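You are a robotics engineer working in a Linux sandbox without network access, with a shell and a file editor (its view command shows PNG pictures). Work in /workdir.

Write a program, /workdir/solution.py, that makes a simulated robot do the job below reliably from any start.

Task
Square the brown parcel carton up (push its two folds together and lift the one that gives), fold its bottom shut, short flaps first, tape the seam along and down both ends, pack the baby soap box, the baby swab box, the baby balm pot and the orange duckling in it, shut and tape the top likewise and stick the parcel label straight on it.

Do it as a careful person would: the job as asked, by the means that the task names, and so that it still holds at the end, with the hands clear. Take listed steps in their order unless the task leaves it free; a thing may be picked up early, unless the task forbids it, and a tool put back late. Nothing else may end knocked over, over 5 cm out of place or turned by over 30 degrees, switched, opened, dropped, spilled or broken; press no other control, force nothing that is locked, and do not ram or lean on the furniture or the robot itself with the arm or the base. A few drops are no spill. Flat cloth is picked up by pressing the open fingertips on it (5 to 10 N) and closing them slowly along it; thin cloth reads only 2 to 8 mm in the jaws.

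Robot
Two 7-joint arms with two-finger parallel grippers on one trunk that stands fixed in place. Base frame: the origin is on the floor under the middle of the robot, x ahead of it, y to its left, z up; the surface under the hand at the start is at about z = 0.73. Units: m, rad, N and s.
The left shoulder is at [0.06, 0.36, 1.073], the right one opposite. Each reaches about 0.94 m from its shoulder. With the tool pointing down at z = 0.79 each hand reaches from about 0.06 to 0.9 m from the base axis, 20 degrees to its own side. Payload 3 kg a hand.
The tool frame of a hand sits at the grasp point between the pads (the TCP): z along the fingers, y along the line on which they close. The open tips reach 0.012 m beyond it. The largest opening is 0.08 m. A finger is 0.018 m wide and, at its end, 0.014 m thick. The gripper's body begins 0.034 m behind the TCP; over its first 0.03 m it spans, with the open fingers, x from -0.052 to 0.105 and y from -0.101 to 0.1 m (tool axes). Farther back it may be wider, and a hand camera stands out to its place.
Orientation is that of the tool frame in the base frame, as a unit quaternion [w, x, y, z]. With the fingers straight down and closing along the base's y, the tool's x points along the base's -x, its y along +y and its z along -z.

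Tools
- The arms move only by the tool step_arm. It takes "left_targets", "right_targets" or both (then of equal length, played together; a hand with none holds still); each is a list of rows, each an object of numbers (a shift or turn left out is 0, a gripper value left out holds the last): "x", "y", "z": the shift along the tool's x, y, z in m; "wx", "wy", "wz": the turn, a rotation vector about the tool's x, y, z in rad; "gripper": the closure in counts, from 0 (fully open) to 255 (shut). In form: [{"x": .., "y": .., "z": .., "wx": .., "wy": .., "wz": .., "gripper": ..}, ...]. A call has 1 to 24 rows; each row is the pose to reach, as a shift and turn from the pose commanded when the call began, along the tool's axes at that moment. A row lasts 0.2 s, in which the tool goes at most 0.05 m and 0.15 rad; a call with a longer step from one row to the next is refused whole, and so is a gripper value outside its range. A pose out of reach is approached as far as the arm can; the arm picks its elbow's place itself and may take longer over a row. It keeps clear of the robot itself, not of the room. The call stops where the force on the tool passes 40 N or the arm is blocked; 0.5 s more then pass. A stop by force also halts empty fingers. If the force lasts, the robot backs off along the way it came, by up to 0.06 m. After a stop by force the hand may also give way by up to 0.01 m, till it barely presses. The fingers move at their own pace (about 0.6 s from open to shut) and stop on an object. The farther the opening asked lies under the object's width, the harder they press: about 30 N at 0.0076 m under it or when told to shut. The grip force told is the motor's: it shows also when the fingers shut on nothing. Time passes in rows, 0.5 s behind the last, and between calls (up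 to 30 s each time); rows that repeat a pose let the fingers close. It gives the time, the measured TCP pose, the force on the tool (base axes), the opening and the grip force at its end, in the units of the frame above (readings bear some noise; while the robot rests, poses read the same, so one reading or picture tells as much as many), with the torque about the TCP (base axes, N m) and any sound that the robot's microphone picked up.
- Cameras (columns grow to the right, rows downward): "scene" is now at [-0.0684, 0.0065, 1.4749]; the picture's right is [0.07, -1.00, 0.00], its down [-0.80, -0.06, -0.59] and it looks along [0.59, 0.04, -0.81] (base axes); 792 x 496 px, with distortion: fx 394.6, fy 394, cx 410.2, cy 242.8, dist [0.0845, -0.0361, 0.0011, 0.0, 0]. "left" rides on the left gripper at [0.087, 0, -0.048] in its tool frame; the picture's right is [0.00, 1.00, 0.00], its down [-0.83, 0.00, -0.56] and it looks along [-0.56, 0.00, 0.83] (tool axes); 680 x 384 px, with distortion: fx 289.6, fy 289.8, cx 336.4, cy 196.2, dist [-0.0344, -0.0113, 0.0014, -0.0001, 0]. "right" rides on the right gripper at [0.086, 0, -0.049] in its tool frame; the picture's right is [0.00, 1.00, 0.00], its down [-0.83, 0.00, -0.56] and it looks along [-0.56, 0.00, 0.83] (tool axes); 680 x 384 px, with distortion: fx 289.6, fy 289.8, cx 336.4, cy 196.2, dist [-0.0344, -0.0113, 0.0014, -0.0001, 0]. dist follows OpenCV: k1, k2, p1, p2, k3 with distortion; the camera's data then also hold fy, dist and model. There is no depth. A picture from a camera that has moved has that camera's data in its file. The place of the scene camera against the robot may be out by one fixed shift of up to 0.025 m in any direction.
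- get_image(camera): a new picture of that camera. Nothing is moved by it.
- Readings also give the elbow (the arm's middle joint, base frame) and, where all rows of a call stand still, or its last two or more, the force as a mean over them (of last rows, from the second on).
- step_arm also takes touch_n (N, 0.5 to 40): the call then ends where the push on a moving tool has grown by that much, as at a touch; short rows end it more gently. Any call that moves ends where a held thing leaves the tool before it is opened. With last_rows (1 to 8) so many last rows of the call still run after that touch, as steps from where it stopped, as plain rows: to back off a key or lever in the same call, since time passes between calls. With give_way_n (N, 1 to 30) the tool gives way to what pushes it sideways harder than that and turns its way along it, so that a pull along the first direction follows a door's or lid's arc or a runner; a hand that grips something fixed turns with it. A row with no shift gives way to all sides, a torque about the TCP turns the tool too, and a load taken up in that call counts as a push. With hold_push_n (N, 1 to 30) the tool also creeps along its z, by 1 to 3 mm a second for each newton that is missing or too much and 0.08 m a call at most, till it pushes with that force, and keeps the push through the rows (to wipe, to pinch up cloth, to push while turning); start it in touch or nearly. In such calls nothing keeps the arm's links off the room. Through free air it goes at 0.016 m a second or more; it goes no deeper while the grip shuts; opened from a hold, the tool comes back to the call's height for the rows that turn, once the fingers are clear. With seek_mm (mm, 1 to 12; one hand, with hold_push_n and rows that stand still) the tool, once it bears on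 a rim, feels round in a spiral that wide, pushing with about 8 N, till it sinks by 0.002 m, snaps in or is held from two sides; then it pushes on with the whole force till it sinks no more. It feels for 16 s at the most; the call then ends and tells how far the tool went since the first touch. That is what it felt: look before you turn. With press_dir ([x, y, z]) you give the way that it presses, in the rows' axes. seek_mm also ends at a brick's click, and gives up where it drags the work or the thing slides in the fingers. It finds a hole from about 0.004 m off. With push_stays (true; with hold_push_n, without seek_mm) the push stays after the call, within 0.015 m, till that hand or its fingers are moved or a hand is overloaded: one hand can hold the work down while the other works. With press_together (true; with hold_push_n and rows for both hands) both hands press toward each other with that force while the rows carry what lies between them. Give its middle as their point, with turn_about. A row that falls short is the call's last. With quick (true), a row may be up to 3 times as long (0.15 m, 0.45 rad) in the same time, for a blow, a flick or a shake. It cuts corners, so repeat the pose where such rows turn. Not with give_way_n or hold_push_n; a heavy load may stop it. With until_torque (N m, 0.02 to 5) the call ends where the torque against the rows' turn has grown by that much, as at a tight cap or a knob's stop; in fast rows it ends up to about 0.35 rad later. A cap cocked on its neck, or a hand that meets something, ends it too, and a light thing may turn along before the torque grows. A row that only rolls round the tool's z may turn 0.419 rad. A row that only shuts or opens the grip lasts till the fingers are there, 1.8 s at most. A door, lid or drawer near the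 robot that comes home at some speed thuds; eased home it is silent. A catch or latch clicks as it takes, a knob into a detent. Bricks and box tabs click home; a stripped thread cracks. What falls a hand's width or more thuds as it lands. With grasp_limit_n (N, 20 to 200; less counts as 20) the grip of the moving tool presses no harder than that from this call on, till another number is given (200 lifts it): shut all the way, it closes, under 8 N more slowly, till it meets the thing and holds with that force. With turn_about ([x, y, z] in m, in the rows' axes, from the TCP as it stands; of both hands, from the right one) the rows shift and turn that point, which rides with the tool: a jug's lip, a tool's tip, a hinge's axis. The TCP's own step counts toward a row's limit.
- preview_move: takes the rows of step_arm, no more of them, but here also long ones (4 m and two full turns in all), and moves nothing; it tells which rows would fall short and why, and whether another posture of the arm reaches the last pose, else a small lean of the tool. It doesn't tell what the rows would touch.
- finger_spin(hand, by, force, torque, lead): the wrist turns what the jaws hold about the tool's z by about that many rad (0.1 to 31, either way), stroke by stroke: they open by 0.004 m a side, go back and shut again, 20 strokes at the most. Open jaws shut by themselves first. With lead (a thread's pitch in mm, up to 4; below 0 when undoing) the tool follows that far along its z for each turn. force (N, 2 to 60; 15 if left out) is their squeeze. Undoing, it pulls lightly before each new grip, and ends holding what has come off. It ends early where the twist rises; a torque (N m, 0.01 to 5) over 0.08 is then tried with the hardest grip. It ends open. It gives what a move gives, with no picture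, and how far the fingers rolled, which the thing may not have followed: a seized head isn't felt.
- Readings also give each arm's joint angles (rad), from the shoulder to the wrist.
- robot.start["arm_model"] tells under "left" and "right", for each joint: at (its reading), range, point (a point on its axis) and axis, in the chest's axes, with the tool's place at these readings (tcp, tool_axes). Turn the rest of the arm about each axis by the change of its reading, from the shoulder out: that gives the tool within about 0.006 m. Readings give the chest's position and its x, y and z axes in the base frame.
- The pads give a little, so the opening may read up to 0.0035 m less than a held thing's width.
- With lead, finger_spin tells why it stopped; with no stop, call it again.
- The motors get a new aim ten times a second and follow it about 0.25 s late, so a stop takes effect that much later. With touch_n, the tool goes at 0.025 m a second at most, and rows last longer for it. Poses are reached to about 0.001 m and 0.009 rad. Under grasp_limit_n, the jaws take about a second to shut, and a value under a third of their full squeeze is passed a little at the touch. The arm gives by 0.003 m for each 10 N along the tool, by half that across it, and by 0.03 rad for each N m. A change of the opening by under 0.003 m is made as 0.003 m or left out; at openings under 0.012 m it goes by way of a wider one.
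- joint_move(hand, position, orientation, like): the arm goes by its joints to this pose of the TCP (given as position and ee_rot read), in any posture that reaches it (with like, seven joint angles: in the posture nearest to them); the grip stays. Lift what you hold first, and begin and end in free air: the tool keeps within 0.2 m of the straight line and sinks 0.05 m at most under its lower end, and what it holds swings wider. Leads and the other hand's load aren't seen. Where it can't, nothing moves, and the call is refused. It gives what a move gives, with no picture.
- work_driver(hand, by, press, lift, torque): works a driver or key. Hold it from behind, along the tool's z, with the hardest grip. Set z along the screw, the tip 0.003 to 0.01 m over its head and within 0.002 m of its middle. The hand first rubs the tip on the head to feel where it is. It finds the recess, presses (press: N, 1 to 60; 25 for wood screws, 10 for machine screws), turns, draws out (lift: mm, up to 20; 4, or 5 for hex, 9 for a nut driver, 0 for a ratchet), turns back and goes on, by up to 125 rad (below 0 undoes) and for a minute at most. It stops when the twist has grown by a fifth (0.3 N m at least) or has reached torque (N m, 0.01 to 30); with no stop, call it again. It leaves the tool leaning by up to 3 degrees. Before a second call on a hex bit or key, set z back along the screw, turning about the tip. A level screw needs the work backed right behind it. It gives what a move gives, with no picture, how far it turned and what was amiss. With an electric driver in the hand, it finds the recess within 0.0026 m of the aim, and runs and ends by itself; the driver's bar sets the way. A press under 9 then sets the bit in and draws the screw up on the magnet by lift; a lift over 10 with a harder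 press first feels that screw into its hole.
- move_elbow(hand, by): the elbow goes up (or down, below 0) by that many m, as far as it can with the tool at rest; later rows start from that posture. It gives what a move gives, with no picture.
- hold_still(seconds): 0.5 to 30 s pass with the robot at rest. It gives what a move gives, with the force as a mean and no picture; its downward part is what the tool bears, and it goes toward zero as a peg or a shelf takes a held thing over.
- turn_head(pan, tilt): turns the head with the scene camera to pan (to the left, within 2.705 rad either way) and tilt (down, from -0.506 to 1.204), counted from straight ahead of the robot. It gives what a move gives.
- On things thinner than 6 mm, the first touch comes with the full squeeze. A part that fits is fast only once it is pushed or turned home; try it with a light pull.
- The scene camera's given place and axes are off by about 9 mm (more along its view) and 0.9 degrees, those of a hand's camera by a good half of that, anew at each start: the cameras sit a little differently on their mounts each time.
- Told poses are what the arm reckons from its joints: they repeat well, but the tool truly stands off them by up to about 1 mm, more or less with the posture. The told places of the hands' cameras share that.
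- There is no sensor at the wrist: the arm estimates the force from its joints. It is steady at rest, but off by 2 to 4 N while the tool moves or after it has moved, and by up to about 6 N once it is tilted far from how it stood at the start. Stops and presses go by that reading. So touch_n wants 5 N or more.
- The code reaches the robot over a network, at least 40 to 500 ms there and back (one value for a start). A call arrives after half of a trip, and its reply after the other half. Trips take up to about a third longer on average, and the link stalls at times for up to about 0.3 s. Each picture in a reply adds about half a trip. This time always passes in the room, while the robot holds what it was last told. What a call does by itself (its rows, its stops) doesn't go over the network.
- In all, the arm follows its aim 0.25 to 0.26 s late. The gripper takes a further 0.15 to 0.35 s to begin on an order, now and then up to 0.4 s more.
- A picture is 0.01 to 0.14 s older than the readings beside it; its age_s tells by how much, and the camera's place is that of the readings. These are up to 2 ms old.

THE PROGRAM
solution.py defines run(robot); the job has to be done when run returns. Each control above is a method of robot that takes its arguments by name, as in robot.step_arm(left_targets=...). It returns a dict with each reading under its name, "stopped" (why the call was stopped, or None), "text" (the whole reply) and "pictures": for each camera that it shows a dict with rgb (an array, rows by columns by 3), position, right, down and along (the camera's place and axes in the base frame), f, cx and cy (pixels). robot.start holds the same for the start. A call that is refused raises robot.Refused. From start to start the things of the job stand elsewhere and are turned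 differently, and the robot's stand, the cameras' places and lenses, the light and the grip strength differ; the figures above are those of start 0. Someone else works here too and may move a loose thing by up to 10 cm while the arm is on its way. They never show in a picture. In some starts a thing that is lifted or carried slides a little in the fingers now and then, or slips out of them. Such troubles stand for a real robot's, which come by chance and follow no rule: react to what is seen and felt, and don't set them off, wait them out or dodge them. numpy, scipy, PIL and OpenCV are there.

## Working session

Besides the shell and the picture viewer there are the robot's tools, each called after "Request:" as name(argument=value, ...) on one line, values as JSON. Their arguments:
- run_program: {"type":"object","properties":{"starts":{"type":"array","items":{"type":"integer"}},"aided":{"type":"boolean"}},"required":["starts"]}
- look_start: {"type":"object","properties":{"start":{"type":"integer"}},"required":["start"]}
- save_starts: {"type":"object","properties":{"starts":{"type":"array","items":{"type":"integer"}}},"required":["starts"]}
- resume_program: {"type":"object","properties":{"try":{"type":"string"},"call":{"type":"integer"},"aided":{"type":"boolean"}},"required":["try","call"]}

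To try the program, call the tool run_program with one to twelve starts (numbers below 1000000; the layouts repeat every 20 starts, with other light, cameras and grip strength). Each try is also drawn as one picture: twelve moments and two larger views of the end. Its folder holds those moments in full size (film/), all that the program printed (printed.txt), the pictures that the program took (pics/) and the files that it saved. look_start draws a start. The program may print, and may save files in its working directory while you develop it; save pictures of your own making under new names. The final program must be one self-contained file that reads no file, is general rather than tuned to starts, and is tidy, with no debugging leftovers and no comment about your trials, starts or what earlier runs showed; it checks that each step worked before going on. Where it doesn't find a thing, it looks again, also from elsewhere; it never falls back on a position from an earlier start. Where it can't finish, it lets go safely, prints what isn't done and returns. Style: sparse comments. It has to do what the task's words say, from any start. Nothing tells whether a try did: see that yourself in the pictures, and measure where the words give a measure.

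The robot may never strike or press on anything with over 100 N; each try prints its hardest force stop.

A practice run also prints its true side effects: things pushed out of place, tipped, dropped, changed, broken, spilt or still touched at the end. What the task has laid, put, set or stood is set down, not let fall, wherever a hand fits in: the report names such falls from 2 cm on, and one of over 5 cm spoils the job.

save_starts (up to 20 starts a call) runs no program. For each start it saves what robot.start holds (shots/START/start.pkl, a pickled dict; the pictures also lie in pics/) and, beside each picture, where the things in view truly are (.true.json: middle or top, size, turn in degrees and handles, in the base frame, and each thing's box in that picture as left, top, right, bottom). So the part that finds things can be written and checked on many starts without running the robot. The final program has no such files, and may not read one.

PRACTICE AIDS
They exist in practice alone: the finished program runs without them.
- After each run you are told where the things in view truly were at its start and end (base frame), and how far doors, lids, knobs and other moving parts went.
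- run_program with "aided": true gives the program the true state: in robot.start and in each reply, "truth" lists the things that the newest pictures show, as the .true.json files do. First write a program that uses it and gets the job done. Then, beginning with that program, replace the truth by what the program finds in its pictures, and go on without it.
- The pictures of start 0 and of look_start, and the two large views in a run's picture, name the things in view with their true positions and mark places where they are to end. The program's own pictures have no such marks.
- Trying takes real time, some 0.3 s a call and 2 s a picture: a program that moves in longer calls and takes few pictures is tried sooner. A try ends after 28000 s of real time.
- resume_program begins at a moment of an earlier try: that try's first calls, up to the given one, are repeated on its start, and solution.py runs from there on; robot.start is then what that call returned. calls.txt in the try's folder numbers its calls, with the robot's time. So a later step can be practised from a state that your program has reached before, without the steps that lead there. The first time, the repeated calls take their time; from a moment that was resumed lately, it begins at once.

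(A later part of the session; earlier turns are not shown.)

```bash
cd /workdir; ls; cat mk.sh; cat st19; wc -l src/*; cat src/a_core.py
```

```text
__pycache__
dev
mk.sh
pics
runs
shots
solution.py
src
st19
start0
#!/bin/bash
# mk.sh FIRST LAST [STATE]
cd /workdir/src
{ cat a_core.py aid.py c_job.py; echo "FIRST='$1'; LAST='$2'; array=np.array; STATE=${3:-None}"; cat d_run.py; } > ../solution.py
python3 -m py_compile ../solution.py
{'edge': (0.2770273317602354), 'spot': array([ 0.46, -0.16,  0.  ]), 'gun_home': (array([ 0.6009, -0.4678,  0.759 ]), -7.0), 'tape_yaw': (34.0), 'tape_spot': array([ 0.4651, -0.1711,  0.    ]), 'flip_spot': array([ 0.48, -0.16,  0.  ])}
  208 src/a_core.py
  113 src/aid.py
  448 src/c_job.py
   28 src/d_run.py
  797 total
"""Set up a flat carton, tape it, pack four gifts, tape it shut and label it."""
import itertools

import cv2
import numpy as np
from scipy import ndimage
from scipy.optimize import least_squares
from scipy.spatial.transform import Rotation

X, Y, Z = np.eye(3)
SIDE = {'left': 1, 'right': -1}
OPEN, SHUT = 0, 255
TABLE = 0.73
TIP = 0.012                     # fingertips beyond the TCP
CLEAR = 1.08                    # TCP height at which a hand passes over everything


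class Setback(Exception):
    """A step did not go as planned."""


class NoWay(Setback):
    """The arm found no way by its joints."""


def vec(*a):
    return np.array(a, float)


def unit(v):
    return v / np.linalg.norm(v)


def sin(deg):
    return np.sin(np.radians(deg))


def cos(deg):
    return np.cos(np.radians(deg))


def bearing(v):
    return np.degrees(np.arctan2(v[1], v[0]))


def wrap(deg, about=0.0, period=360.0):
    return about + (deg - about + period / 2) % period - period / 2


def rot(axis, deg):
    return Rotation.from_rotvec(unit(axis) * np.radians(deg)).as_matrix()


def frame(z, x):
    z = unit(z)
    x = unit(x - z * (x @ z))
    return np.column_stack([x, np.cross(z, x), z])


def down(yaw, tilt=0.0):
    """Fingers down, the camera on the side opposite to yaw; tilt raises the camera."""
    return rot(Z, yaw) @ np.diag([-1.0, 1, -1]) @ rot(Y, tilt)


def by_tips(point, R):
    return point - TIP * R[:, 2], R


def shifted(pose, by):
    return pose[0] + by, pose[1]


def at_height(pose, z):
    return vec(pose[0][0], pose[0][1], z), pose[1]


def counts(opening):
    return int(np.clip(255 * (1 - opening / 0.08), OPEN, SHUT))


def yaw_and_lean(R):
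    axis = np.cross(-Z, R[:, 2])
    lean = axis * np.arccos(np.clip(-R[2, 2], -1, 1)) / max(np.linalg.norm(axis), 1e-9)
    return bearing(-(Rotation.from_rotvec(-lean).as_matrix() @ R)[:, 0]), lean


class Arms:
    """Moves in the base frame. A pose is (position, rotation matrix)."""

    def __init__(self, robot):
        self.robot = robot
        self.now = robot.start
        self.aim = {h: self.pose(h) for h in SIDE}
        self.heard = ''

    def pose(self, hand):
        w, x, y, z = self.now[hand + '_ee_rot']
        return vec(*self.now[hand + '_position']), Rotation.from_quat([x, y, z, w]).as_matrix()

    def force(self, hand):
        return vec(*self.now[hand + '_wrist_force'])

    def opening(self, hand):
        return self.now[hand + '_opening']

    def note(self, reply):
        self.now = reply
        self.heard += ''.join(line for line in reply['text'].split('\n') if line.startswith('heard'))

    def wait(self, seconds=0.5):
        self.note(self.robot.hold_still(seconds=seconds))

    def grip(self, hand, value, limit=200):
        self.note(self.robot.step_arm(**{hand + '_targets': [{'gripper': value}] * 2}, grasp_limit_n=limit))
        return self.opening(hand)

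    def move(self, ways, speed=0.2, spin=35, grip=None, **options):
        """Take each hand through its poses (m/s, deg/s). True if a touch ended the move."""
        ways = {h: w if isinstance(w, list) else [w] for h, w in ways.items()}
        rows = {h: [] for h in ways}
        last = dict(self.aim)
        for poses in zip(*ways.values()):
            steps = {h: (p - last[h][0], Rotation.from_matrix(last[h][1].T @ R).as_rotvec())
                     for h, (p, R) in zip(ways, poses)}
            seconds = max(max(np.linalg.norm(d) / speed, np.linalg.norm(r) / np.radians(spin))
                          for d, r in steps.values())
            n = max(1, int(np.ceil(seconds / 0.2 - 1e-6)))
            for h, (d, r) in steps.items():
                p, R = last[h]
                rows[h] += [(p + d * i / n, R @ Rotation.from_rotvec(r * i / n).as_matrix()) for i in range(1, n + 1)]
                last[h] = rows[h][-1]
        for first in range(0, len(next(iter(rows.values()))), 24):
            part = {h: r[first:first + 24] for h, r in rows.items()}
            targets = {h + '_targets': [self.row(h, pose, grip) for pose in r] for h, r in part.items()}
            self.note(self.robot.step_arm(**targets, **options))
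            short = 'out of reach' in self.now['text']
            for h in ways:
                self.aim[h] = self.pose(h) if short or self.now['stopped'] else part[h][-1]
            if short:
                raise Setback(next(line for line in self.now['text'].split('\n') if 'out of reach' in line))
            if self.now['stopped']:
                if 'touch_n' in options and 'as was asked' in self.now['stopped']:
                    return True
                raise Setback(self.now['stopped'])
        return False

    def row(self, hand, pose, grip):
        p, R = self.aim[hand]
        step = np.r_[R.T @ (pose[0] - p), Rotation.from_matrix(R.T @ pose[1]).as_rotvec()]
        row = dict(zip(('x', 'y', 'z', 'wx', 'wy', 'wz'), map(float, step)))
        value = grip.get(hand) if isinstance(grip, dict) else grip
        return row if value is None else dict(row, gripper=value)

    @staticmethod
    def azimuth(hand, p):
        return bearing(p - vec(0.06, 0.36 * SIDE[hand], 0))

    def roll(self, hand, pose):
        """About what the wrist's last joint reads at pose, in degrees."""
        return wrap(SIDE[hand] * (yaw_and_lean(pose[1])[0] - self.azimuth(hand, pose[0])), -45)

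    def rise(self, hands, height, **options):
        low = {h: at_height(self.aim[h], height) for h in hands if self.aim[h][0][2] < height - 0.002}
        if low:
            self.move(low, **options)

    def carry(self, hand, pose, height, **options):
        """Up to height, across without winding the wrist past its stops, and down onto pose."""
        self.rise([hand], height, **options)
        (p0, R0), (p1, R1) = self.aim[hand], at_height(pose, max(height, pose[0][2]))
        (y0, lean0), (y1, lean1) = yaw_and_lean(R0), yaw_and_lean(R1)
        y0, y1 = (self.azimuth(hand, p) + SIDE[hand] * self.roll(hand, (p, R)) for p, R in ((p0, R0), (p1, R1)))
        self.move({hand: [(p0 + (p1 - p0) * f, Rotation.from_rotvec(lean0 + (lean1 - lean0) * f).as_matrix()
                           @ down(y0 + (y1 - y0) * f)) for f in np.linspace(0, 1, 7)[1:]] + [pose]}, **options)

    def travel(self, goals, height=CLEAR, grip=None, **options):
        """Empty hands: up to height, across by the joints, and down onto the goals."""
        self.rise(goals, height)
        for hand in sorted(goals, key=lambda h: SIDE[h] * self.aim[h][0][1] - 0.17 * (h == 'right')):
            goal = goals[hand]
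            above = at_height(goal, max(height, goal[0][2]))
            try:
                self.fly(hand, above)
            except NoWay:
                print('   (no way)', hand, above[0])
                self.carry(hand, above, height)
                self.fly(hand, above)
        if grip is not None or any(goal[0][2] < height for goal in goals.values()):
            self.move(goals, grip=grip, **options)

    def fly(self, hand, pose, like=None):
        """Go by the joints, through free air, into the posture nearest to like (elbow up if left out)."""
        turn = -SIDE[hand] * np.radians(self.azimuth(hand, pose[0]))
        like = like or (turn, 0, 0, 2.2, 0, 1.0, np.radians(self.roll(hand, pose)))
        x, y, z, w = map(float, Rotation.from_matrix(pose[1]).as_quat())
        try:
            self.note(self.robot.joint_move(hand=hand, position=[float(c) for c in pose[0]],
                                            orientation=[w, x, y, z], like=[float(q) for q in like]))
        except self.robot.Refused as refusal:
            raise NoWay(str(refusal))
        self.aim[hand] = self.pose(hand) if self.now['stopped'] else pose
        if self.now['stopped']:
            raise Setback(self.now['stopped'])

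    def rest(self, *hands):
        """Lift the hands away to the sides."""
        goals = {h: (vec(0.42, 0.5 if h == 'left' else -0.62, 1.12), down(0)) for h in hands or SIDE}
        self.travel({h: g for h, g in goals.items() if np.linalg.norm(g[0] - self.aim[h][0]) > 0.01})
```

```bash
cd /workdir; cat src/c_job.py
```

```text
# The gun's frame: origin on the roller's axis, x from the handle to the roller, z up as it lies.
GUN_GRIP = vec(-0.181, 0.033, 0)


def gun_grasp(roller, R):
    """The hand leans till it all but rests on the handle, so that the gun cannot sag."""
    return roller + R @ GUN_GRIP, R @ down(0, -18)


class Job:
    def __init__(self, robot):
        self.arms = Arms(robot)
        self.eyes = Eyes(self.arms)
        self.move, self.travel = self.arms.move, self.arms.travel

    def plan(self):
        """Choose where to work: in reach of both arms, clear of the table's edge and the gifts."""
        self.arms.rest()
        self.edge, board = self.eyes.survey()

        def first_clear(places):
            return next((p for p in places if np.linalg.norm(board[:, :2] - p[:2], axis=1).min() > 0.15), places[-1])

        self.spot = first_clear([vec(max(0.46, self.edge + 0.115), y, 0) for y in np.arange(-0.16, -0.32, -0.005)])
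        self.tape_spot = first_clear([vec(0.06, -0.36, 0) + 0.447 * rot(Z, a) @ X for a in range(25, 5, -1)])
        self.tape_yaw = self.arms.azimuth('right', self.tape_spot) + 9
        self.flip_spot = vec(max(0.48, self.edge + 0.12), min(-0.16, board[:, 1].min() - 0.2), 0)
        self.gun_home = None

    # The tape gun

    def take_gun(self):
        roller, yaw = self.eyes.gun()
        grasp = gun_grasp(roller, rot(Z, yaw))
        self.travel({'right': shifted(grasp, 0.06 * Z)}, height=0.9, grip=70)
        self.move({'right': grasp}, speed=0.06)
        if abs(self.arms.grip('right', SHUT) - 0.022) > 0.004:
            raise Setback('the gun is not in the hand')
        self.move({'right': shifted(grasp, 0.1 * Z)}, speed=0.08)
        self.gun_home = self.gun_home or (roller, yaw)

    def put_gun(self, roller, yaw):
        grasp = gun_grasp(roller, rot(Z, yaw))
        self.move({'right': shifted(grasp, 0.08 * Z)}, speed=0.12, spin=25)
        self.move({'right': shifted(grasp, 0.002 * Z)}, speed=0.05)
        self.arms.grip('right', 70)
        self.move({'right': shifted(grasp, 0.15 * Z)})

    def gun_park(self):
        x = max(0.6, self.edge + 0.33)
        return vec(x, min(self.spot[1] - 0.5, self.gun_home[0][1]), TABLE + 0.029), 0

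    def clear_gun(self):
        self.take_gun()
        self.put_gun(*self.gun_park())

    # Squaring up

    def fetch_flat(self):
        """Slide the flat carton in front of the hands, fingertips on both rows of flaps."""
        flat = self.eyes.flat()
        start, end = flat.fold + 0.2 * flat.u, vec(max(0.28, self.edge) + 0.2, self.spot[1], 0)

        def touch(point, yaw, lift=0.0):
            return {h: by_tips(point + rot(Z, yaw) @ vec(0, 0.105 * s, TABLE + 0.0045 + lift), down(yaw - 90 * s, -4))
                    for h, s in SIDE.items()}

        self.travel(touch(start, flat.yaw, 0.03), height=0.95, grip=60)
        self.move(touch(start, flat.yaw), speed=0.03)
        aside = vec(start[0], end[1], 0) * 0.3 + end * 0.7
        self.move(together(touch(aside, flat.yaw * 0.6), touch(end, 0)), speed=0.05, spin=15)
        self.move(touch(end, 0, 0.1))

    def break_flat(self):
        """Push the two folds together and lift the far one."""
        flat = self.eyes.flat()
        u, n = flat.u, np.cross(Z, flat.u)

        def pinch(angle, gap, lift=0.0):
            lean, overlap = np.interp(angle, (15, 50), (5, 12)), np.interp(angle, (10, 40), (0, 0.012))
            near = flat.fold - (0.009 + gap) * u + (TABLE + 0.0008 + 0.009 * sin(lean) + lift) * Z
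            far = flat.fold + (0.219 + 0.15 * cos(angle) + gap) * u
            far += (TABLE + 0.0008 + 0.15 * (sin(angle) - sin(2)) - overlap + lift) * Z
            return {'left': by_tips(near, down(flat.yaw, -lean)), 'right': by_tips(far, down(flat.yaw))}

        aside = dict(pinch(20, 0.025, 0.1), left=shifted(pinch(20, 0.025, 0.1)['left'], 0.2 * Y))
        self.travel(aside, height=0.95, grip=SHUT)
        self.move(pinch(2, 0.015, 0.03))
        self.move(together(pinch(2, 0.015), pinch(2, 0.002)), speed=0.05)
        self.move(together(pinch(2, -0.011), pinch(7, -0.012), pinch(12, -0.011)), speed=0.015)
        self.eyes.log('12')
        self.move(together(pinch(20, -0.008), pinch(30, -0.004), *[pinch(a, -0.003) for a in (40, 50, 60)]), speed=0.04)
        self.eyes.log('60')
        self.move(together(pinch(50, 0), pinch(40, 0), pinch(30, 0), pinch(20, 0.005), pinch(20, 0.02),
                           pinch(20, 0.025, 0.1)), speed=0.06)
        self.move(aside)

    def square_up(self):
        """Lift the carton by a bottom flap and bend it well past square against the left hand."""
        flat = self.eyes.flat()
        if flat.angle < 15:
            raise Setback('the carton is still flat')
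        u, n = flat.u, np.cross(Z, flat.u)
        R = rot(u, 45) @ down(flat.yaw + 180)
        edge = flat.fold + (0.15 * cos(flat.angle) + 0.05) * u - 0.1305 * n
        under = edge + 0.021 * n + (TABLE + 0.018) * Z - 0.04 * R[:, 1] - TIP * R[:, 2]
        self.travel({'right': (under - 0.06 * n + 0.03 * Z, R)}, height=0.95, grip=OPEN)
        self.move({'right': [(under - 0.05 * n, R), (under, R)]}, speed=0.08)
        self.move({'right': (under - 0.014 * n + 0.02 * Z, R)}, speed=0.025, grip=128)
        self.move({'right': (under - 0.028 * n + 0.05 * Z, R)}, speed=0.025, grip=SHUT)
        self.move({'right': (under - 0.028 * n + 0.25 * Z, R)}, speed=0.1)
        self.eyes.log('lifted')
        crease = self.spot + vec(0.02, 0.105, TABLE + 0.328)

        def held(angle):
            return crease + 0.05 * rot(Z, -angle) @ X, down(180 - angle)

        post = crease + vec(-0.12, 0.0175, -0.068), down(-90, -45)
        self.travel({'left': shifted(post, 0.1 * Y)}, grip=SHUT)
        self.move({'right': held(15)}, speed=0.1, spin=20)
        self.check_pinch('right')
        self.move({'left': post}, speed=0.06)
        self.move({'right': [held(a) for a in range(20, 141, 10)]}, spin=25)
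        self.arms.wait(8)
        self.eyes.log('over')
        self.move({'right': [held(a) for a in range(130, 79, -10)]}, spin=25)
        self.move({'left': shifted(post, vec(0, 0.15, 0.05))})
        self.check_pinch('right')
        stand = self.spot + vec(0.076, 0.055, TABLE + 0.243), down(90)
        self.move({'right': [at_height(stand, crease[2]), shifted(stand, 0.02 * Z)]}, speed=0.1)
        self.move({'right': shifted(stand, 0.001 * Z)}, speed=0.02)
        self.eyes.log('stand')
        self.arms.grip('right', 100)
        self.move({'right': at_height(stand, CLEAR)})

    def check_pinch(self, hand):
        if not 0.002 < self.arms.opening(hand) < 0.007:
            raise Setback('the flap is not in the fingers')

    # Flaps

    def fold_shorts(self):
        """Crease both short flaps inward at once, so that the pushes cancel."""
        box = self.eyes.box()

        def push(angle, up=0.0, out=0.0):
            poses = {}
            for h, s in SIDE.items():
                e = s * box.toward(Y)[0]
                R = frame(-Z * cos(22) - e * sin(22), box.toward(-X)[1])
                touch = box.rim + e * (0.1065 - 0.048 * sin(angle) + 0.002 * cos(angle) + out)
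                touch += Z * (-0.004 + 0.048 * cos(angle) + 0.002 * sin(angle) + up)
                poses[h] = by_tips(touch + 0.052 * R[:, 1] * np.sign(R[:, 1] @ e), R)
            return poses

        out = 0.012 + 0.07 * sin(max(0, -min(box.shorts)))
        self.travel(push(0, 0.03, out + 0.01), height=box.rim[2] + 0.12, grip=OPEN)
        self.move(push(0, 0, out), speed=0.1)
        self.move(together(*[push(a) for a in (0, 15, 30, 45, 60, 75, 90, 100, 106)]), speed=0.04)
        self.arms.wait(2)
        self.eyes.log('shorts')
        self.move(together(push(90), push(60), push(40, 0.01), push(0, 0.09, 0.08)), speed=0.1)

    def fold_longs(self):
        """The right hand keeps the short flaps down while the left rolls one long flap in and pushes the other."""
        box = self.eyes.box()
        if min(box.shorts) < 45:
            raise Setback('a short flap still stands')
        u, n = box.toward(-Y)[0], box.toward(X)[1]
        yaw = bearing(n)
        near, far = box.long(-n), box.long(n)

        def hold(z, across=-0.006, tilt=12):
            return by_tips(box.rim + across * n + z * Z, down(yaw, tilt))

        def roll(angle, back=0.0):
            radial = n * sin(angle) + Z * cos(angle)
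            return (box.rim - 0.0765 * n - (0.096 + back) * u + 0.058 * radial,
                    frame(u * cos(8) - radial * sin(8), radial))

        def push(angle, out=0.0, back=0.0):
            tips = box.rim + n * (0.076 - 0.06 * sin(angle) + (0.016 + out) * cos(angle)) - (0.085 + back) * u
            tips += Z * (0.06 * cos(angle) + (0.006 + out) * sin(angle))
            return by_tips(tips, frame(u * cos(20) - Z * sin(20), Z))

        self.arms.rise(['left'], CLEAR)
        self.arms.fly('left', at_height(roll(near, 0.1), CLEAR), (-0.3, 0.5, 0.9, 2.3, 1.6, 0.9, 0.4))
        self.travel({'right': hold(0.05)}, grip=OPEN)
        self.move({'right': hold(-0.006)}, speed=0.04)
        self.move({'left': [roll(near, 0.1), roll(near, 0.03)]}, grip=150)
        self.move({'left': roll(near)}, speed=0.05)
        self.arms.grip('left', SHUT)
        self.check_pinch('left')
        self.move({'left': [roll(a) for a in np.linspace(near, 50, 10)[1:]]}, spin=17)
        self.move({'right': [hold(0.04, 0.008), hold(0.09, 0.015)]}, speed=0.1)
        self.move({'left': [roll(a) for a in (55, 60, 65, 70)]}, spin=17)
        self.eyes.log('rolled')
        self.move({'right': [hold(0.06, -0.036, 0), hold(0.018, -0.036, 0)]}, speed=0.07)
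        self.arms.grip('left', 225)
        self.move({'left': roll(70, 0.04)}, speed=0.05)
        self.move({'right': hold(-0.005, -0.033, 0)}, speed=0.025)
        self.move({'left': [roll(70, 0.06), push(far, 0.015, 0.06), push(far, 0.012)]}, grip=SHUT)
        self.move({'left': [push(a) for a in np.linspace(far, 90, 12)]}, speed=0.04)
        self.eyes.log('pushed')
        self.move({'right': hold(0.1, -0.05, 0), 'left': push(40, 0.015)}, speed=0.08)
        self.move({'left': [push(40, 0.015, 0.08), shifted(push(40, 0.015, 0.12), 0.12 * Z)]})

    def spread(self, ends):
        """Bend the flaps on the left and the right outward, so that a hand fits in."""
        box = self.eyes.box()
        half, hinge = (0.1065, box.rim - 0.004 * Z) if ends else (0.0765, box.rim)

        def push(angle, up=0.0, inward=0.0):
            poses = {}
            for h, s in SIDE.items():
                n = s * box.toward(Y)[0 if ends else 1]
                R = frame(-n * sin(30) - Z * cos(30), n)
                off = 0.002 + inward
                touch = hinge + n * (half + 0.058 * sin(angle) - off * cos(angle))
                poses[h] = by_tips(touch + Z * (0.058 * cos(angle) + off * sin(angle) + up) - 0.009 * R[:, 0], R)
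            return poses

        self.travel(push(0, 0.05, 0.016), height=1.0, grip=SHUT)
        self.move(together(push(0, 0, 0.016), push(10, 0, 0.006), *[push(a) for a in (25, 40, 55, 70, 82)]), speed=0.05)
        self.arms.wait(2)
        self.move(together(push(55), push(35, 0, 0.005), push(20, 0.08)), speed=0.1)

    # Turning the carton

    @staticmethod
    def clamp(point, axis, half, pitch, roll=0.0):
        """Open fingertips on two opposite walls."""
        poses = {}
        for h, s in SIDE.items():
            n = s * rot(Z, axis) @ X
            up = rot(s * n, roll) @ Z
            R = frame(-n * cos(pitch) - up * sin(pitch), n * sin(pitch) - up * cos(pitch))
            poses[h] = point + n * (half + TIP * cos(pitch) + 0.009 * abs(sin(pitch))), R
        return poses

    def turn(self, yaw, spot, squeeze=0.002):
        """Slide and turn the carton between the hands, held by its long walls."""
        box = self.eyes.box()
        axis0, axis1 = wrap(box.yaw + 90, 130, 180), wrap(yaw + 90, 130, 180)
        start = box.rim - 0.022 * Z
        end = vec(spot[0], spot[1], start[2])

        def clamp(f, gap, lift=0.0):
            return self.clamp(start + (end - start) * f + lift * Z, axis0 + (axis1 - axis0) * f, 0.0785 + gap, 72)

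        self.travel(clamp(0, 0.025, 0.04), height=box.rim[2] + 0.08, grip=OPEN)
        self.move(clamp(0, 0.012), speed=0.1)
        self.move(clamp(0, -squeeze), speed=0.025)
        self.move(together(*[clamp(f, -squeeze) for f in np.linspace(0.1, 1, 10)]), speed=0.05, spin=18)
        self.eyes.log('turned')
        self.move(together(clamp(1, 0.02), clamp(1, 0.03, 0.08)), speed=0.1)
        box = self.eyes.box()
        u = box.toward(end - box.rim)[0]
        way = (end - box.rim) @ u
        if way > 0.008:
            hand = 'left' if u[0] > 0 else 'right'

            def push(x, lift=0.0):
                return self.clamp(box.rim + x * u + (lift - 0.022) * Z, bearing(-SIDE[hand] * u), 0.109, 80)[hand]

            if hand == 'left':
                self.arms.rest('right')
            self.travel({hand: push(-0.02, 0.04)}, height=box.rim[2] + 0.08, grip=OPEN)
            self.move({hand: [push(-0.012), push(way)]}, speed=0.04)
            self.move({hand: [push(way - 0.015), push(way - 0.02, 0.08)]}, speed=0.1)

    def flip(self):
        """Clamp the long walls and roll the carton over onto its taped bottom."""
        box = self.eyes.box()
        start = vec(box.rim[0], box.rim[1], TABLE + 0.102)
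        axis = wrap(box.yaw + 90, 90, 180)
        air, end = self.flip_spot + (TABLE + 0.19) * Z, self.flip_spot + (TABLE + 0.0875) * Z
        squeeze = 0.0785 - 0.0065
        above = self.clamp(vec(start[0], start[1], 1.06), axis, 0.14, 12)
        self.arms.rise(SIDE, 1.06)
        self.arms.fly('left', above['left'], (0.3, 0.2, 0.2, 2.4, 2.1, 1.3, -2.9))
        self.arms.fly('right', above['right'], (-0.3, 0.1, 0, 2.5, 1.2, 1.6, -2.9))
        self.move(together(self.clamp(start + 0.08 * Z, axis, 0.1, 12), self.clamp(start, axis, 0.092, 12)), grip=OPEN)
        self.move(self.clamp(start, axis, squeeze, 12), speed=0.015)
        self.eyes.log('clamp')
        self.move(together(self.clamp(start + 0.03 * Z, axis, squeeze, 12), self.clamp(air, 90, squeeze, 12)), speed=0.07)
        self.move(together(*[self.clamp(air, 90, squeeze, 12 - 24 * a / 180, a) for a in range(15, 181, 15)]), spin=28)
        self.eyes.log('over')
        self.move(self.clamp(end + 0.015 * Z, 90, squeeze, -12, 180), speed=0.08)
        self.move(self.clamp(end, 90, squeeze, -12, 180), speed=0.015)
        self.eyes.log('down')
        self.move(together(self.clamp(end + 0.002 * Z, 90, 0.1, -12, 180), self.clamp(end + 0.12 * Z, 90, 0.13, -12, 180),
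                           self.clamp(end + 0.28 * Z, 90, 0.2, -12, 180)), speed=0.12)
        self.arms.rest()

    def turn_open(self):
        """Lead the open carton by a short flap till it lies across the robot."""
        box = self.eyes.box()
        yaw0 = wrap(box.yaw, -45, 180)

        def pinch(rim, yaw, up=0.0):
            return rim + 0.1065 * rot(Z, yaw) @ X + (0.052 + up) * Z, down(yaw + 90)

        goal = vec(self.spot[0], self.spot[1], box.rim[2])
        self.travel({'right': pinch(box.rim, yaw0, 0.04)}, height=1.0, grip=110)
        self.move({'right': pinch(box.rim, yaw0)}, speed=0.08)
        self.arms.grip('right', SHUT)
        self.check_pinch('right')
        self.move({'right': [pinch(box.rim + (goal - box.rim) * f, yaw0 + (-90 - yaw0) * f, 0.001)
                             for f in np.linspace(0, 1, 10)]}, speed=0.05, spin=20)
        self.arms.grip('right', 110)
        self.move({'right': pinch(goal, -90, 0.1)})

    # Tape

    def tape(self):
        """Up the far end, along the seam and down the near end, the left hand holding the flaps."""
        box = self.eyes.box()
        if min(box.longs) < 30:
            raise Setback('a long flap still stands')
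        u = box.toward(X)[0]
        n, top = np.cross(Z, u), box.rim + 0.002 * Z

        def hold(z):
            return by_tips(top - 0.085 * u + z * Z, down(bearing(u)))

        def side_hold(z):
            return by_tips(top + 0.062 * n + (z + 0.005) * Z, frame(-n * sin(30) - Z * cos(30), n))

        def gun(x, z, lean, aside=0.0):
            handle = Z * cos(lean) - u * sin(lean)
            return gun_grasp(top + x * u + z * Z - aside * n, np.column_stack([-handle, np.cross(n, handle), -n]))

        self.take_gun()
        self.travel({'left': hold(0.06)}, height=top[2] + 0.09, grip=50)
        self.move({'left': hold(-0.008)}, speed=0.04)
        self.eyes.log('held')
        self.move({'right': [gun(0.05, 0.02, 0, 0.25), gun(0.15, 0.02, -5, 0.1), gun(0.14, -0.02, -10)]}, speed=0.15, spin=28)
        self.move({'right': gun(0.13, -0.048, -18)}, speed=0.08)
        self.eyes.log('start')
        free = self.arms.force('right')
        self.move({'right': gun(0.108, -0.048, -18)}, speed=0.025)
        self.eyes.log('wall')
        self.move({'right': [gun(*w) for w in ((0.108, -0.006, -18), (0.110, 0.004, -15), (0.109, 0.011, -10),
                                               (0.104, 0.013, 5), (0.096, 0.013, 14), (0.08, 0.013, 14))]},
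                  speed=0.025, spin=25)
        self.eyes.log('corner')
        self.move({'left': hold(0.02)}, speed=0.04)
        self.move({'left': [shifted(hold(0.07), 0.1 * n), side_hold(0.06), side_hold(0.008)]}, grip=OPEN)
        self.move({'left': side_hold(-0.008)}, speed=0.025)
        for x in (0.05, 0, -0.05, -0.1):
            top += np.clip(0.00035 * (self.arms.force('right')[2] - free[2] - 8), -0.003, 0.003) * Z
            self.move({'right': gun(x, 0.012, 15)}, speed=0.03)
            self.eyes.log('top %.4f' % top[2])
        for ws in (((-0.108, 0.011, 18), (-0.114, 0.010, 20), (-0.120, 0.008, 25), (-0.131, 0.001, 35), (-0.132, -0.018, 55)),
                  ((-0.122, -0.018, 55), (-0.119, -0.028, 55)), ((-0.118, -0.054, 55),), ((-0.13, -0.054, 55), (-0.145, -0.05, 45),
                  (-0.155, -0.04, 30), (-0.16, 0, 15), (-0.17, 0.04, 10))):
            self.move({'right': [gun(*w) for w in ws]}, speed=0.02, spin=17)
            self.eyes.log(str(ws[-1]))
        self.move({'left': side_hold(0.02)}, speed=0.03)
        self.move({'left': shifted(side_hold(0.15), 0.15 * n)})
        self.move({'right': gun(-0.05, 0.06, 10, 0.25)}, speed=0.15)

    # Packing

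    def pack(self, gift):
        box = self.eyes.box()
        self.arms.rest('right')
        n = box.toward(X)[1] * gift.side
        found = self.eyes.gift(gift)
        for _ in range(4):
            yaw = wrap(found.yaw + gift.turn, self.arms.azimuth('left', found.place) - 45, 180)
            grasp = found.place - gift.inset * down(yaw)[:, 0] + (gift.height - gift.depth) * Z, down(yaw, gift.tilt)
            self.travel({'left': shifted(grasp, 0.045 * Z)}, height=0.92, grip=OPEN)
            before, found = found, self.eyes.gift(gift, close=True)
            if np.linalg.norm(found.place - before.place) < 0.004:
                break
        if self.move({'left': grasp}, speed=0.025, touch_n=7):
            raise Setback('the fingers met the ' + gift.name)
        width = self.arms.grip('left', SHUT, limit=20)
        if abs(width - gift.width) > 0.006:
            raise Setback('the %s is not in the hand' % gift.name)
        R = down(bearing(n) + 180, gift.tilt)
        place = vec(box.rim[0], box.rim[1], TABLE + gift.base + gift.height - gift.depth) + (gift.across - gift.inset) * n, R
        inner = shifted(place, -0.008 * n)
        self.arms.carry('left', at_height(inner, 0.95), 1.0, speed=0.15)
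        self.eyes.log('above')
        self.move({'left': [shifted(inner, 0.03 * Z), shifted(place, 0.015 * Z), shifted(place, 0.002 * Z)]}, speed=0.04)
        self.eyes.log('placed')
        self.arms.grip('left', counts(width + 0.012))
        self.move({'left': [shifted(place, 0.02 * Z), at_height(inner, 0.97)]}, speed=0.08)

    # The label

    def label(self):
        box = self.eyes.box()
        self.arms.rest('right')
        end, heading = self.eyes.label()

        def pinch(point, u, pitch):
            return point, frame(u * cos(pitch) - Z * sin(pitch), np.cross(Z, u))

        u = rot(Z, heading) @ X
        grasp = pinch(end + 0.008 * u + 0.002 * Z, u, 45)
        self.travel({'left': shifted(grasp, -0.045 * u)}, height=0.98, grip=150)
        self.move({'left': grasp}, speed=0.05)
        self.arms.grip('left', SHUT)
        self.eyes.log('label')
        self.move({'left': shifted(grasp, 0.085 * (Z - u))}, speed=0.03)
        u = box.toward(X)[0]
        middle = box.rim + 0.002 * Z + 0.03 * box.toward(Y)[1]

        def lay(x, z, pitch=55):
            return pinch(middle + x * u + z * Z, u, pitch)

        def press(x, z, across=0.0):
            return by_tips(middle + x * u + across * np.cross(Z, u) + (z + 0.0015) * Z, down(bearing(u) + 180, -12))

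        self.arms.carry('left', lay(-0.005, 0.11, 45), 1.0)
        self.move({'left': [lay(-0.005, 0.08, 45), lay(-0.012, 0.07, 45), lay(-0.025, 0.05, 48), lay(-0.035, 0.035, 52),
                            lay(-0.042, 0.022)]}, speed=0.025)
        self.travel({'right': press(0.1, 0.06, -0.22)}, height=0.98, grip=counts(0.03))
        self.move({'right': press(0.075, 0.04)}, speed=0.1)
        self.move({'right': [press(0.045, 0.01), press(0.045, -0.003)]}, speed=0.04)
        self.eyes.log('pressed')
        self.arms.grip('left', 200)
        self.move({'left': [lay(-0.055, 0.024), lay(-0.09, 0.04), lay(-0.11, 0.07)]}, speed=0.02)
        self.eyes.log('peeled')
        self.move({'left': shifted(lay(-0.11, 0.07), 0.25 * Y)})
        self.arms.rest('left')
        self.move({'right': [press(x, z) for x in np.linspace(0.045, -0.045, 6) for z in (0.006, -0.003, 0.006)]}, speed=0.03)
        self.arms.rest('right')


def together(*steps):
    return {h: [step[h] for step in steps] for h in steps[0]}


class Gift:
    def __init__(self, name, width, height, turn, depth, tilt, side, across, inset, base):
        self.__dict__.update(locals())


GIFTS = (Gift('baby soap box', 0.052, 0.032, 0, 0.002, 28, -1, 0.028, 0.004, 0.004),
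         Gift('baby swab box', 0.074, 0.042, 90, 0.002, 30, 1, 0.044, 0.008, 0.008),
         Gift('baby balm pot', 0.051, 0.040, 0, 0.004, 24, -1, 0.026, 0.0, 0.036),
         Gift('orange duckling', 0.040, 0.047, 0, 0.024, 28, 1, 0.040, 0.002, 0.050))
```

```bash
cd /workdir; cat src/aid.py; cat src/d_run.py
```

```text
import json
from types import SimpleNamespace as NS
np.set_printoptions(precision=4, suppress=True, linewidth=200)

class Box:
    def __init__(self, rim, yaw, angle, shorts, longs):
        self.rim, self.yaw, self.angle, self.shorts, self.longs = rim, yaw, angle, shorts, longs
    def toward(self, d):
        Q = rot(Z, self.yaw)
        return [a if a @ d >= 0 else -a for a in (Q[:, 0], Q[:, 1])]
    def long(self, n):
        return self.longs[int(rot(Z, self.yaw)[:, 1] @ n > 0)]

def truth_box(T):
    c = T.get('c')
    ang = next((T[k]['now'] if k != 'c back wall' else 180 - T[k]['now'] for k in ('c left wall', 'c right wall', 'c back wall') if k in T), None)
    up = c['centre'][2] < 0.82
    Q = rot(Z, c['yaw']); u = Q[:, 0]; n = Q[:, 1]
    d = n * sin(ang) + u * cos(ang) if not up else -n * sin(ang) + u * cos(ang)
    return c, ang, up, u, n

class Eyes:
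    def __init__(self, arms):
        self.arms = arms; self.T = {}; self.n = 0
    def take(self, r):
        T = {t['name'].replace('brown parcel carton', 'c'): t for t in r.get('truth', [])}
        self.T.update(T); return T
    def pic(self, cam, tag=''):
        r = self.arms.robot.get_image(camera=cam); T = self.take(r)
        with open('truth.jsonl', 'a') as f:
            f.write(json.dumps(dict(cam=cam, tag=tag, T=T, pos=[float(x) for x in r['pictures'][cam]['position']], tool={h: [self.arms.now[h + '_position'], self.arms.now[h + '_ee_rot'], self.arms.now[h + '_joint angles'], self.arms.now[h + '_opening']] for h in SIDE})) + '\n')
        return T
    def log(self, tag):
        a = self.arms; r = a.now
        T = {t['name'].replace('brown parcel carton', 'c'): t for t in r.get('truth', [])}
        ang = {''.join(w[0] + (w[1] if w in ('back', 'bottom') else '') for w in n.split()[1:]): t['now'] for n, t in sorted(T.items()) if 'now' in t}
        ang = ' '.join('%s=%.0f' % (k, v) for k, v in ang.items() if abs(v) > 2.5 and abs(v - 90) > 2.5)
        c = T.get('c'); i = T.get('c inside')
        if getattr(self, 'joints', 1): tag = str(tag) + ' ' + ' '.join(h[0] + str(np.round(r[h + '_joint angles'], 1).tolist()).replace(' ', '') for h in SIDE if min(2.86 - abs(r[h + '_joint angles'][4]), 1.6 - abs(r[h + '_joint angles'][2]), r[h + '_joint angles'][5] + 0.576, 2.077 - r[h + '_joint angles'][6], 3.648 + r[h + '_joint angles'][6]) < 0.3)
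        print(' ', tag, ang, (c['yaw'], c['tilt']) if c else '', i['top'] if i else '', 'L', r['left_wrist_force'], r['left_opening'], 'R', r['right_wrist_force'], r['right_opening'], a.heard,
              [l for l in r['text'].split('\n') if 'leant' in l] or '')
        a.heard = ''
    def over(self, hand, point, height=0.27, yaw=None, tilt=22, tag=''):
        yaw = -90 * SIDE[hand] * 0.5 if yaw is None else yaw
        R = down(yaw, tilt)
        along = R @ unit(vec(-0.56, 0, 0.83))
        eye = point - along * height / -along[2]
        other = 'left' if hand == 'right' else 'right'
        if np.linalg.norm((self.arms.aim[other][0] - point)[:2]) < 0.3 and tag != 'gun': self.arms.rest(other)
        self.arms.travel({hand: (eye - R @ vec(0.087, 0, -0.048), R)}, height=min(CLEAR, eye[2] - 0.05), grip=OPEN)
        return self.pic(hand, tag)
    def survey(self):
        self.pic('scene', 'survey')
        for h, y in (('left', 0.2), ('right', -0.35)):
            self.over(h, vec(0.55, y, TABLE), 0.4, 0, tag='survey')
        T = self.T; xs = []; ys = []
        for n in ('gift board', 'blue tape gun'):
            t = T[n]; Q = rot(Z, t['yaw'])
            P = [vec(*t['centre']) + Q @ vec(a * t['size'][0] / 2, b * t['size'][1] / 2, 0) for a in (1, -1) for b in (1, -1)]
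            xs.append(min(p[0] for p in P))
            if n == 'gift board': y = np.array([vec(*t['centre']) + Q @ vec(a * t['size'][0] / 2, b * t['size'][1] / 2, 0) for a in np.linspace(-1, 1, 21) for b in np.linspace(-1, 1, 21)])
        print('edge', min(xs) - 0.03, 'gifts', y[:, 1].min())
        return min(xs) - 0.03, y
    def gun(self):
        if 'blue tape gun' not in self.T: self.T['blue tape gun'] = dict(centre=[0.47, -0.65, 0.759])
        c = vec(*self.T['blue tape gun']['centre'])
        if c[2] > 0.765: c = vec(0.47, -0.65, 0.759)
        self.over('right', c, 0.25, 0, tag='gun')
        t = self.T['blue tape gun']; print('  gun', t['centre'], t['yaw'], t['tilt'])
        return vec(*t['centre']) + rot(Z, t['yaw']) @ vec(0.141, -0.05, 0), t['yaw']
    def flat(self):
        self.arms.rest('left')
        self.pic('scene', 'flat')
        c = self.T.get('c') or self.T.get('c left wall') or dict(centre=[0.39, -0.17])
        self.over('right', vec(c['centre'][0] + 0.07, c['centre'][1], TABLE), 0.33, 45, tag='flat')
        T = self.T; c = T['c']; u = rot(Z, c['yaw']) @ X
        ang = T['c left wall']['now'] if 'c left wall' in T else 180 - T['c back wall']['now']
        print('  flat', c['centre'], c['yaw'], c['tilt'], ang)
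        return NS(fold=vec(c['centre'][0], c['centre'][1], 0) - 0.105 * u, u=u, yaw=c['yaw'], angle=ang)
    def box(self):
        i = self.T.get('c inside'); c = self.T.get('c')
        up = c is not None and 0.76 < c['centre'][2] < 0.82 and c['tilt'] > 80
        up = getattr(self, 'up', False)
        H = TABLE + (0.1135 if up else 0.1865)
        p = getattr(self, 'spot')
        self.T = {k: v for k, v in self.T.items() if not k.startswith('c')}
        self.over('right', vec(p[0], p[1], H), 0.27, tag='box'); self.pic('scene', 'box')
        T = self.T
        if 'c' not in T or 'c inside' not in T:
            self.arms.rest(); self.pic('scene', 'box')
        c = T['c']; i = T['c inside']
        ang = next((T[k]['now'] if k != 'c back wall' else 180 - T[k]['now'] for k in ('c left wall', 'c right wall', 'c back wall') if k in T), 88)
        e = 'top' if up else 'bottom'
        g = lambda s, d: T.get('c %s %s flap' % (s, e), {}).get('now', d)
        u = rot(Z, c['yaw']) @ X; n = rot(Z, c['yaw']) @ Y
        rim = vec(i['top'][0], i['top'][1], H) + 0.075 * cos(ang) * u
        longs = [g('front', g('back', 0)), g('back', g('front', 0))]
        if (vec(*c['centre']) - rim) @ n > 0: longs = longs[::-1]
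        b = Box(rim, c['yaw'], ang, [g('left', 90), g('right', 90)], longs)
        print('  box', rim, c['yaw'], c['tilt'], 'wall', ang, b.shorts, b.longs, {k: (v['centre'], v['tilt']) for k, v in T.items() if k[:4] in ('baby', 'oran') and abs(v['centre'][1] - rim[1]) < 0.1})
        return b
    def gift(self, gift, close=False):
        t = self.T.get(gift.name) or dict(centre=[0.45, 0.2])
        if not close or gift.name not in self.pic('left', 'close'):
            self.over('left', vec(t['centre'][0], t['centre'][1], TABLE + 0.04), 0.25, tag='gift')
        t = self.T[gift.name]
        return NS(place=vec(t['centre'][0], t['centre'][1], t['centre'][2] - gift.height / 2), yaw=t['yaw'] if 'pot' not in gift.name else -90)
    def label(self):
        t = self.T.get('parcel label') or dict(centre=[0.68, 0.17])
        self.over('left', vec(t['centre'][0] - 0.03, t['centre'][1], TABLE + 0.075), 0.2, tilt=5, yaw=-20, tag='label')
        t = self.T['parcel label']
        return vec(*t['centre']) - 0.057 * rot(Z, t['yaw'] + 90) @ X, t['yaw'] + 90

def run(robot):
    if 'left_position' not in robot.start: robot.start = robot.hold_still(seconds=0.5)
    job = Job(robot)
    def upright(): job.eyes.up = True
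    steps = [('plan', job.plan), ('gun', job.clear_gun), ('fetch', job.fetch_flat), ('break', job.break_flat), ('square', job.square_up),
             ('shorts', job.fold_shorts), ('longs', job.fold_longs), ('turn', lambda: job.turn(job.tape_yaw, job.tape_spot)), ('tape', job.tape),
             ('park', lambda: job.put_gun(*job.gun_park())), ('turn0', lambda: job.turn(0, job.flip_spot, 0.004)), ('flip', job.flip), ('up', upright), ('spread', lambda: job.spread(False)),
             ('open', job.turn_open), ('spread2', lambda: job.spread(True))] + [(g.name, lambda g=g: job.pack(g)) for g in GIFTS] + [
             ('shorts2', job.fold_shorts), ('longs2', job.fold_longs), ('turn2', lambda: job.turn(job.tape_yaw, job.tape_spot)), ('tape2', job.tape),
             ('park2', lambda: job.put_gun(*job.gun_park())), ('turn3', lambda: job.turn(0, vec(job.flip_spot[0], max(job.spot[1], job.gun_home[0][1] + 0.25), 0), 0.004)), ('label', job.label), ('home', lambda: (job.take_gun(), job.put_gun(*job.gun_home))), ('end', job.eyes.box)]
    names = [n for n, _ in steps]
    if FIRST != 'plan':
        job.__dict__.update(STATE); job.eyes.up = names.index(FIRST) > names.index('up')
    calls = [int(FIRST != 'plan')]
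    for m in ('step_arm', 'joint_move', 'hold_still', 'get_image', 'turn_head', 'move_elbow'):
        def w(f):
            def g(**k):
                calls[0] += 1; return f(**k)
            return g
        setattr(robot, m, w(getattr(robot, m)))
    for name, step in steps[names.index(FIRST):names.index(LAST) + 1]:
        print('==', name, 'call', calls[0], 't=%.0f' % job.arms.now['time_s'])
        job.eyes.spot = getattr(job, 'spot', None)
        try: step()
        except Setback as e:
            print('SETBACK', name, e, job.arms.now['left_joint angles'], job.arms.now['right_joint angles'], job.arms.pose('left')[0], job.arms.pose('right')[0]); job.eyes.log('x'); break
        if name == 'gun': print('STATE', {k: getattr(job, k) for k in 'edge spot gun_home tape_yaw tape_spot flip_spot'.split()})
```

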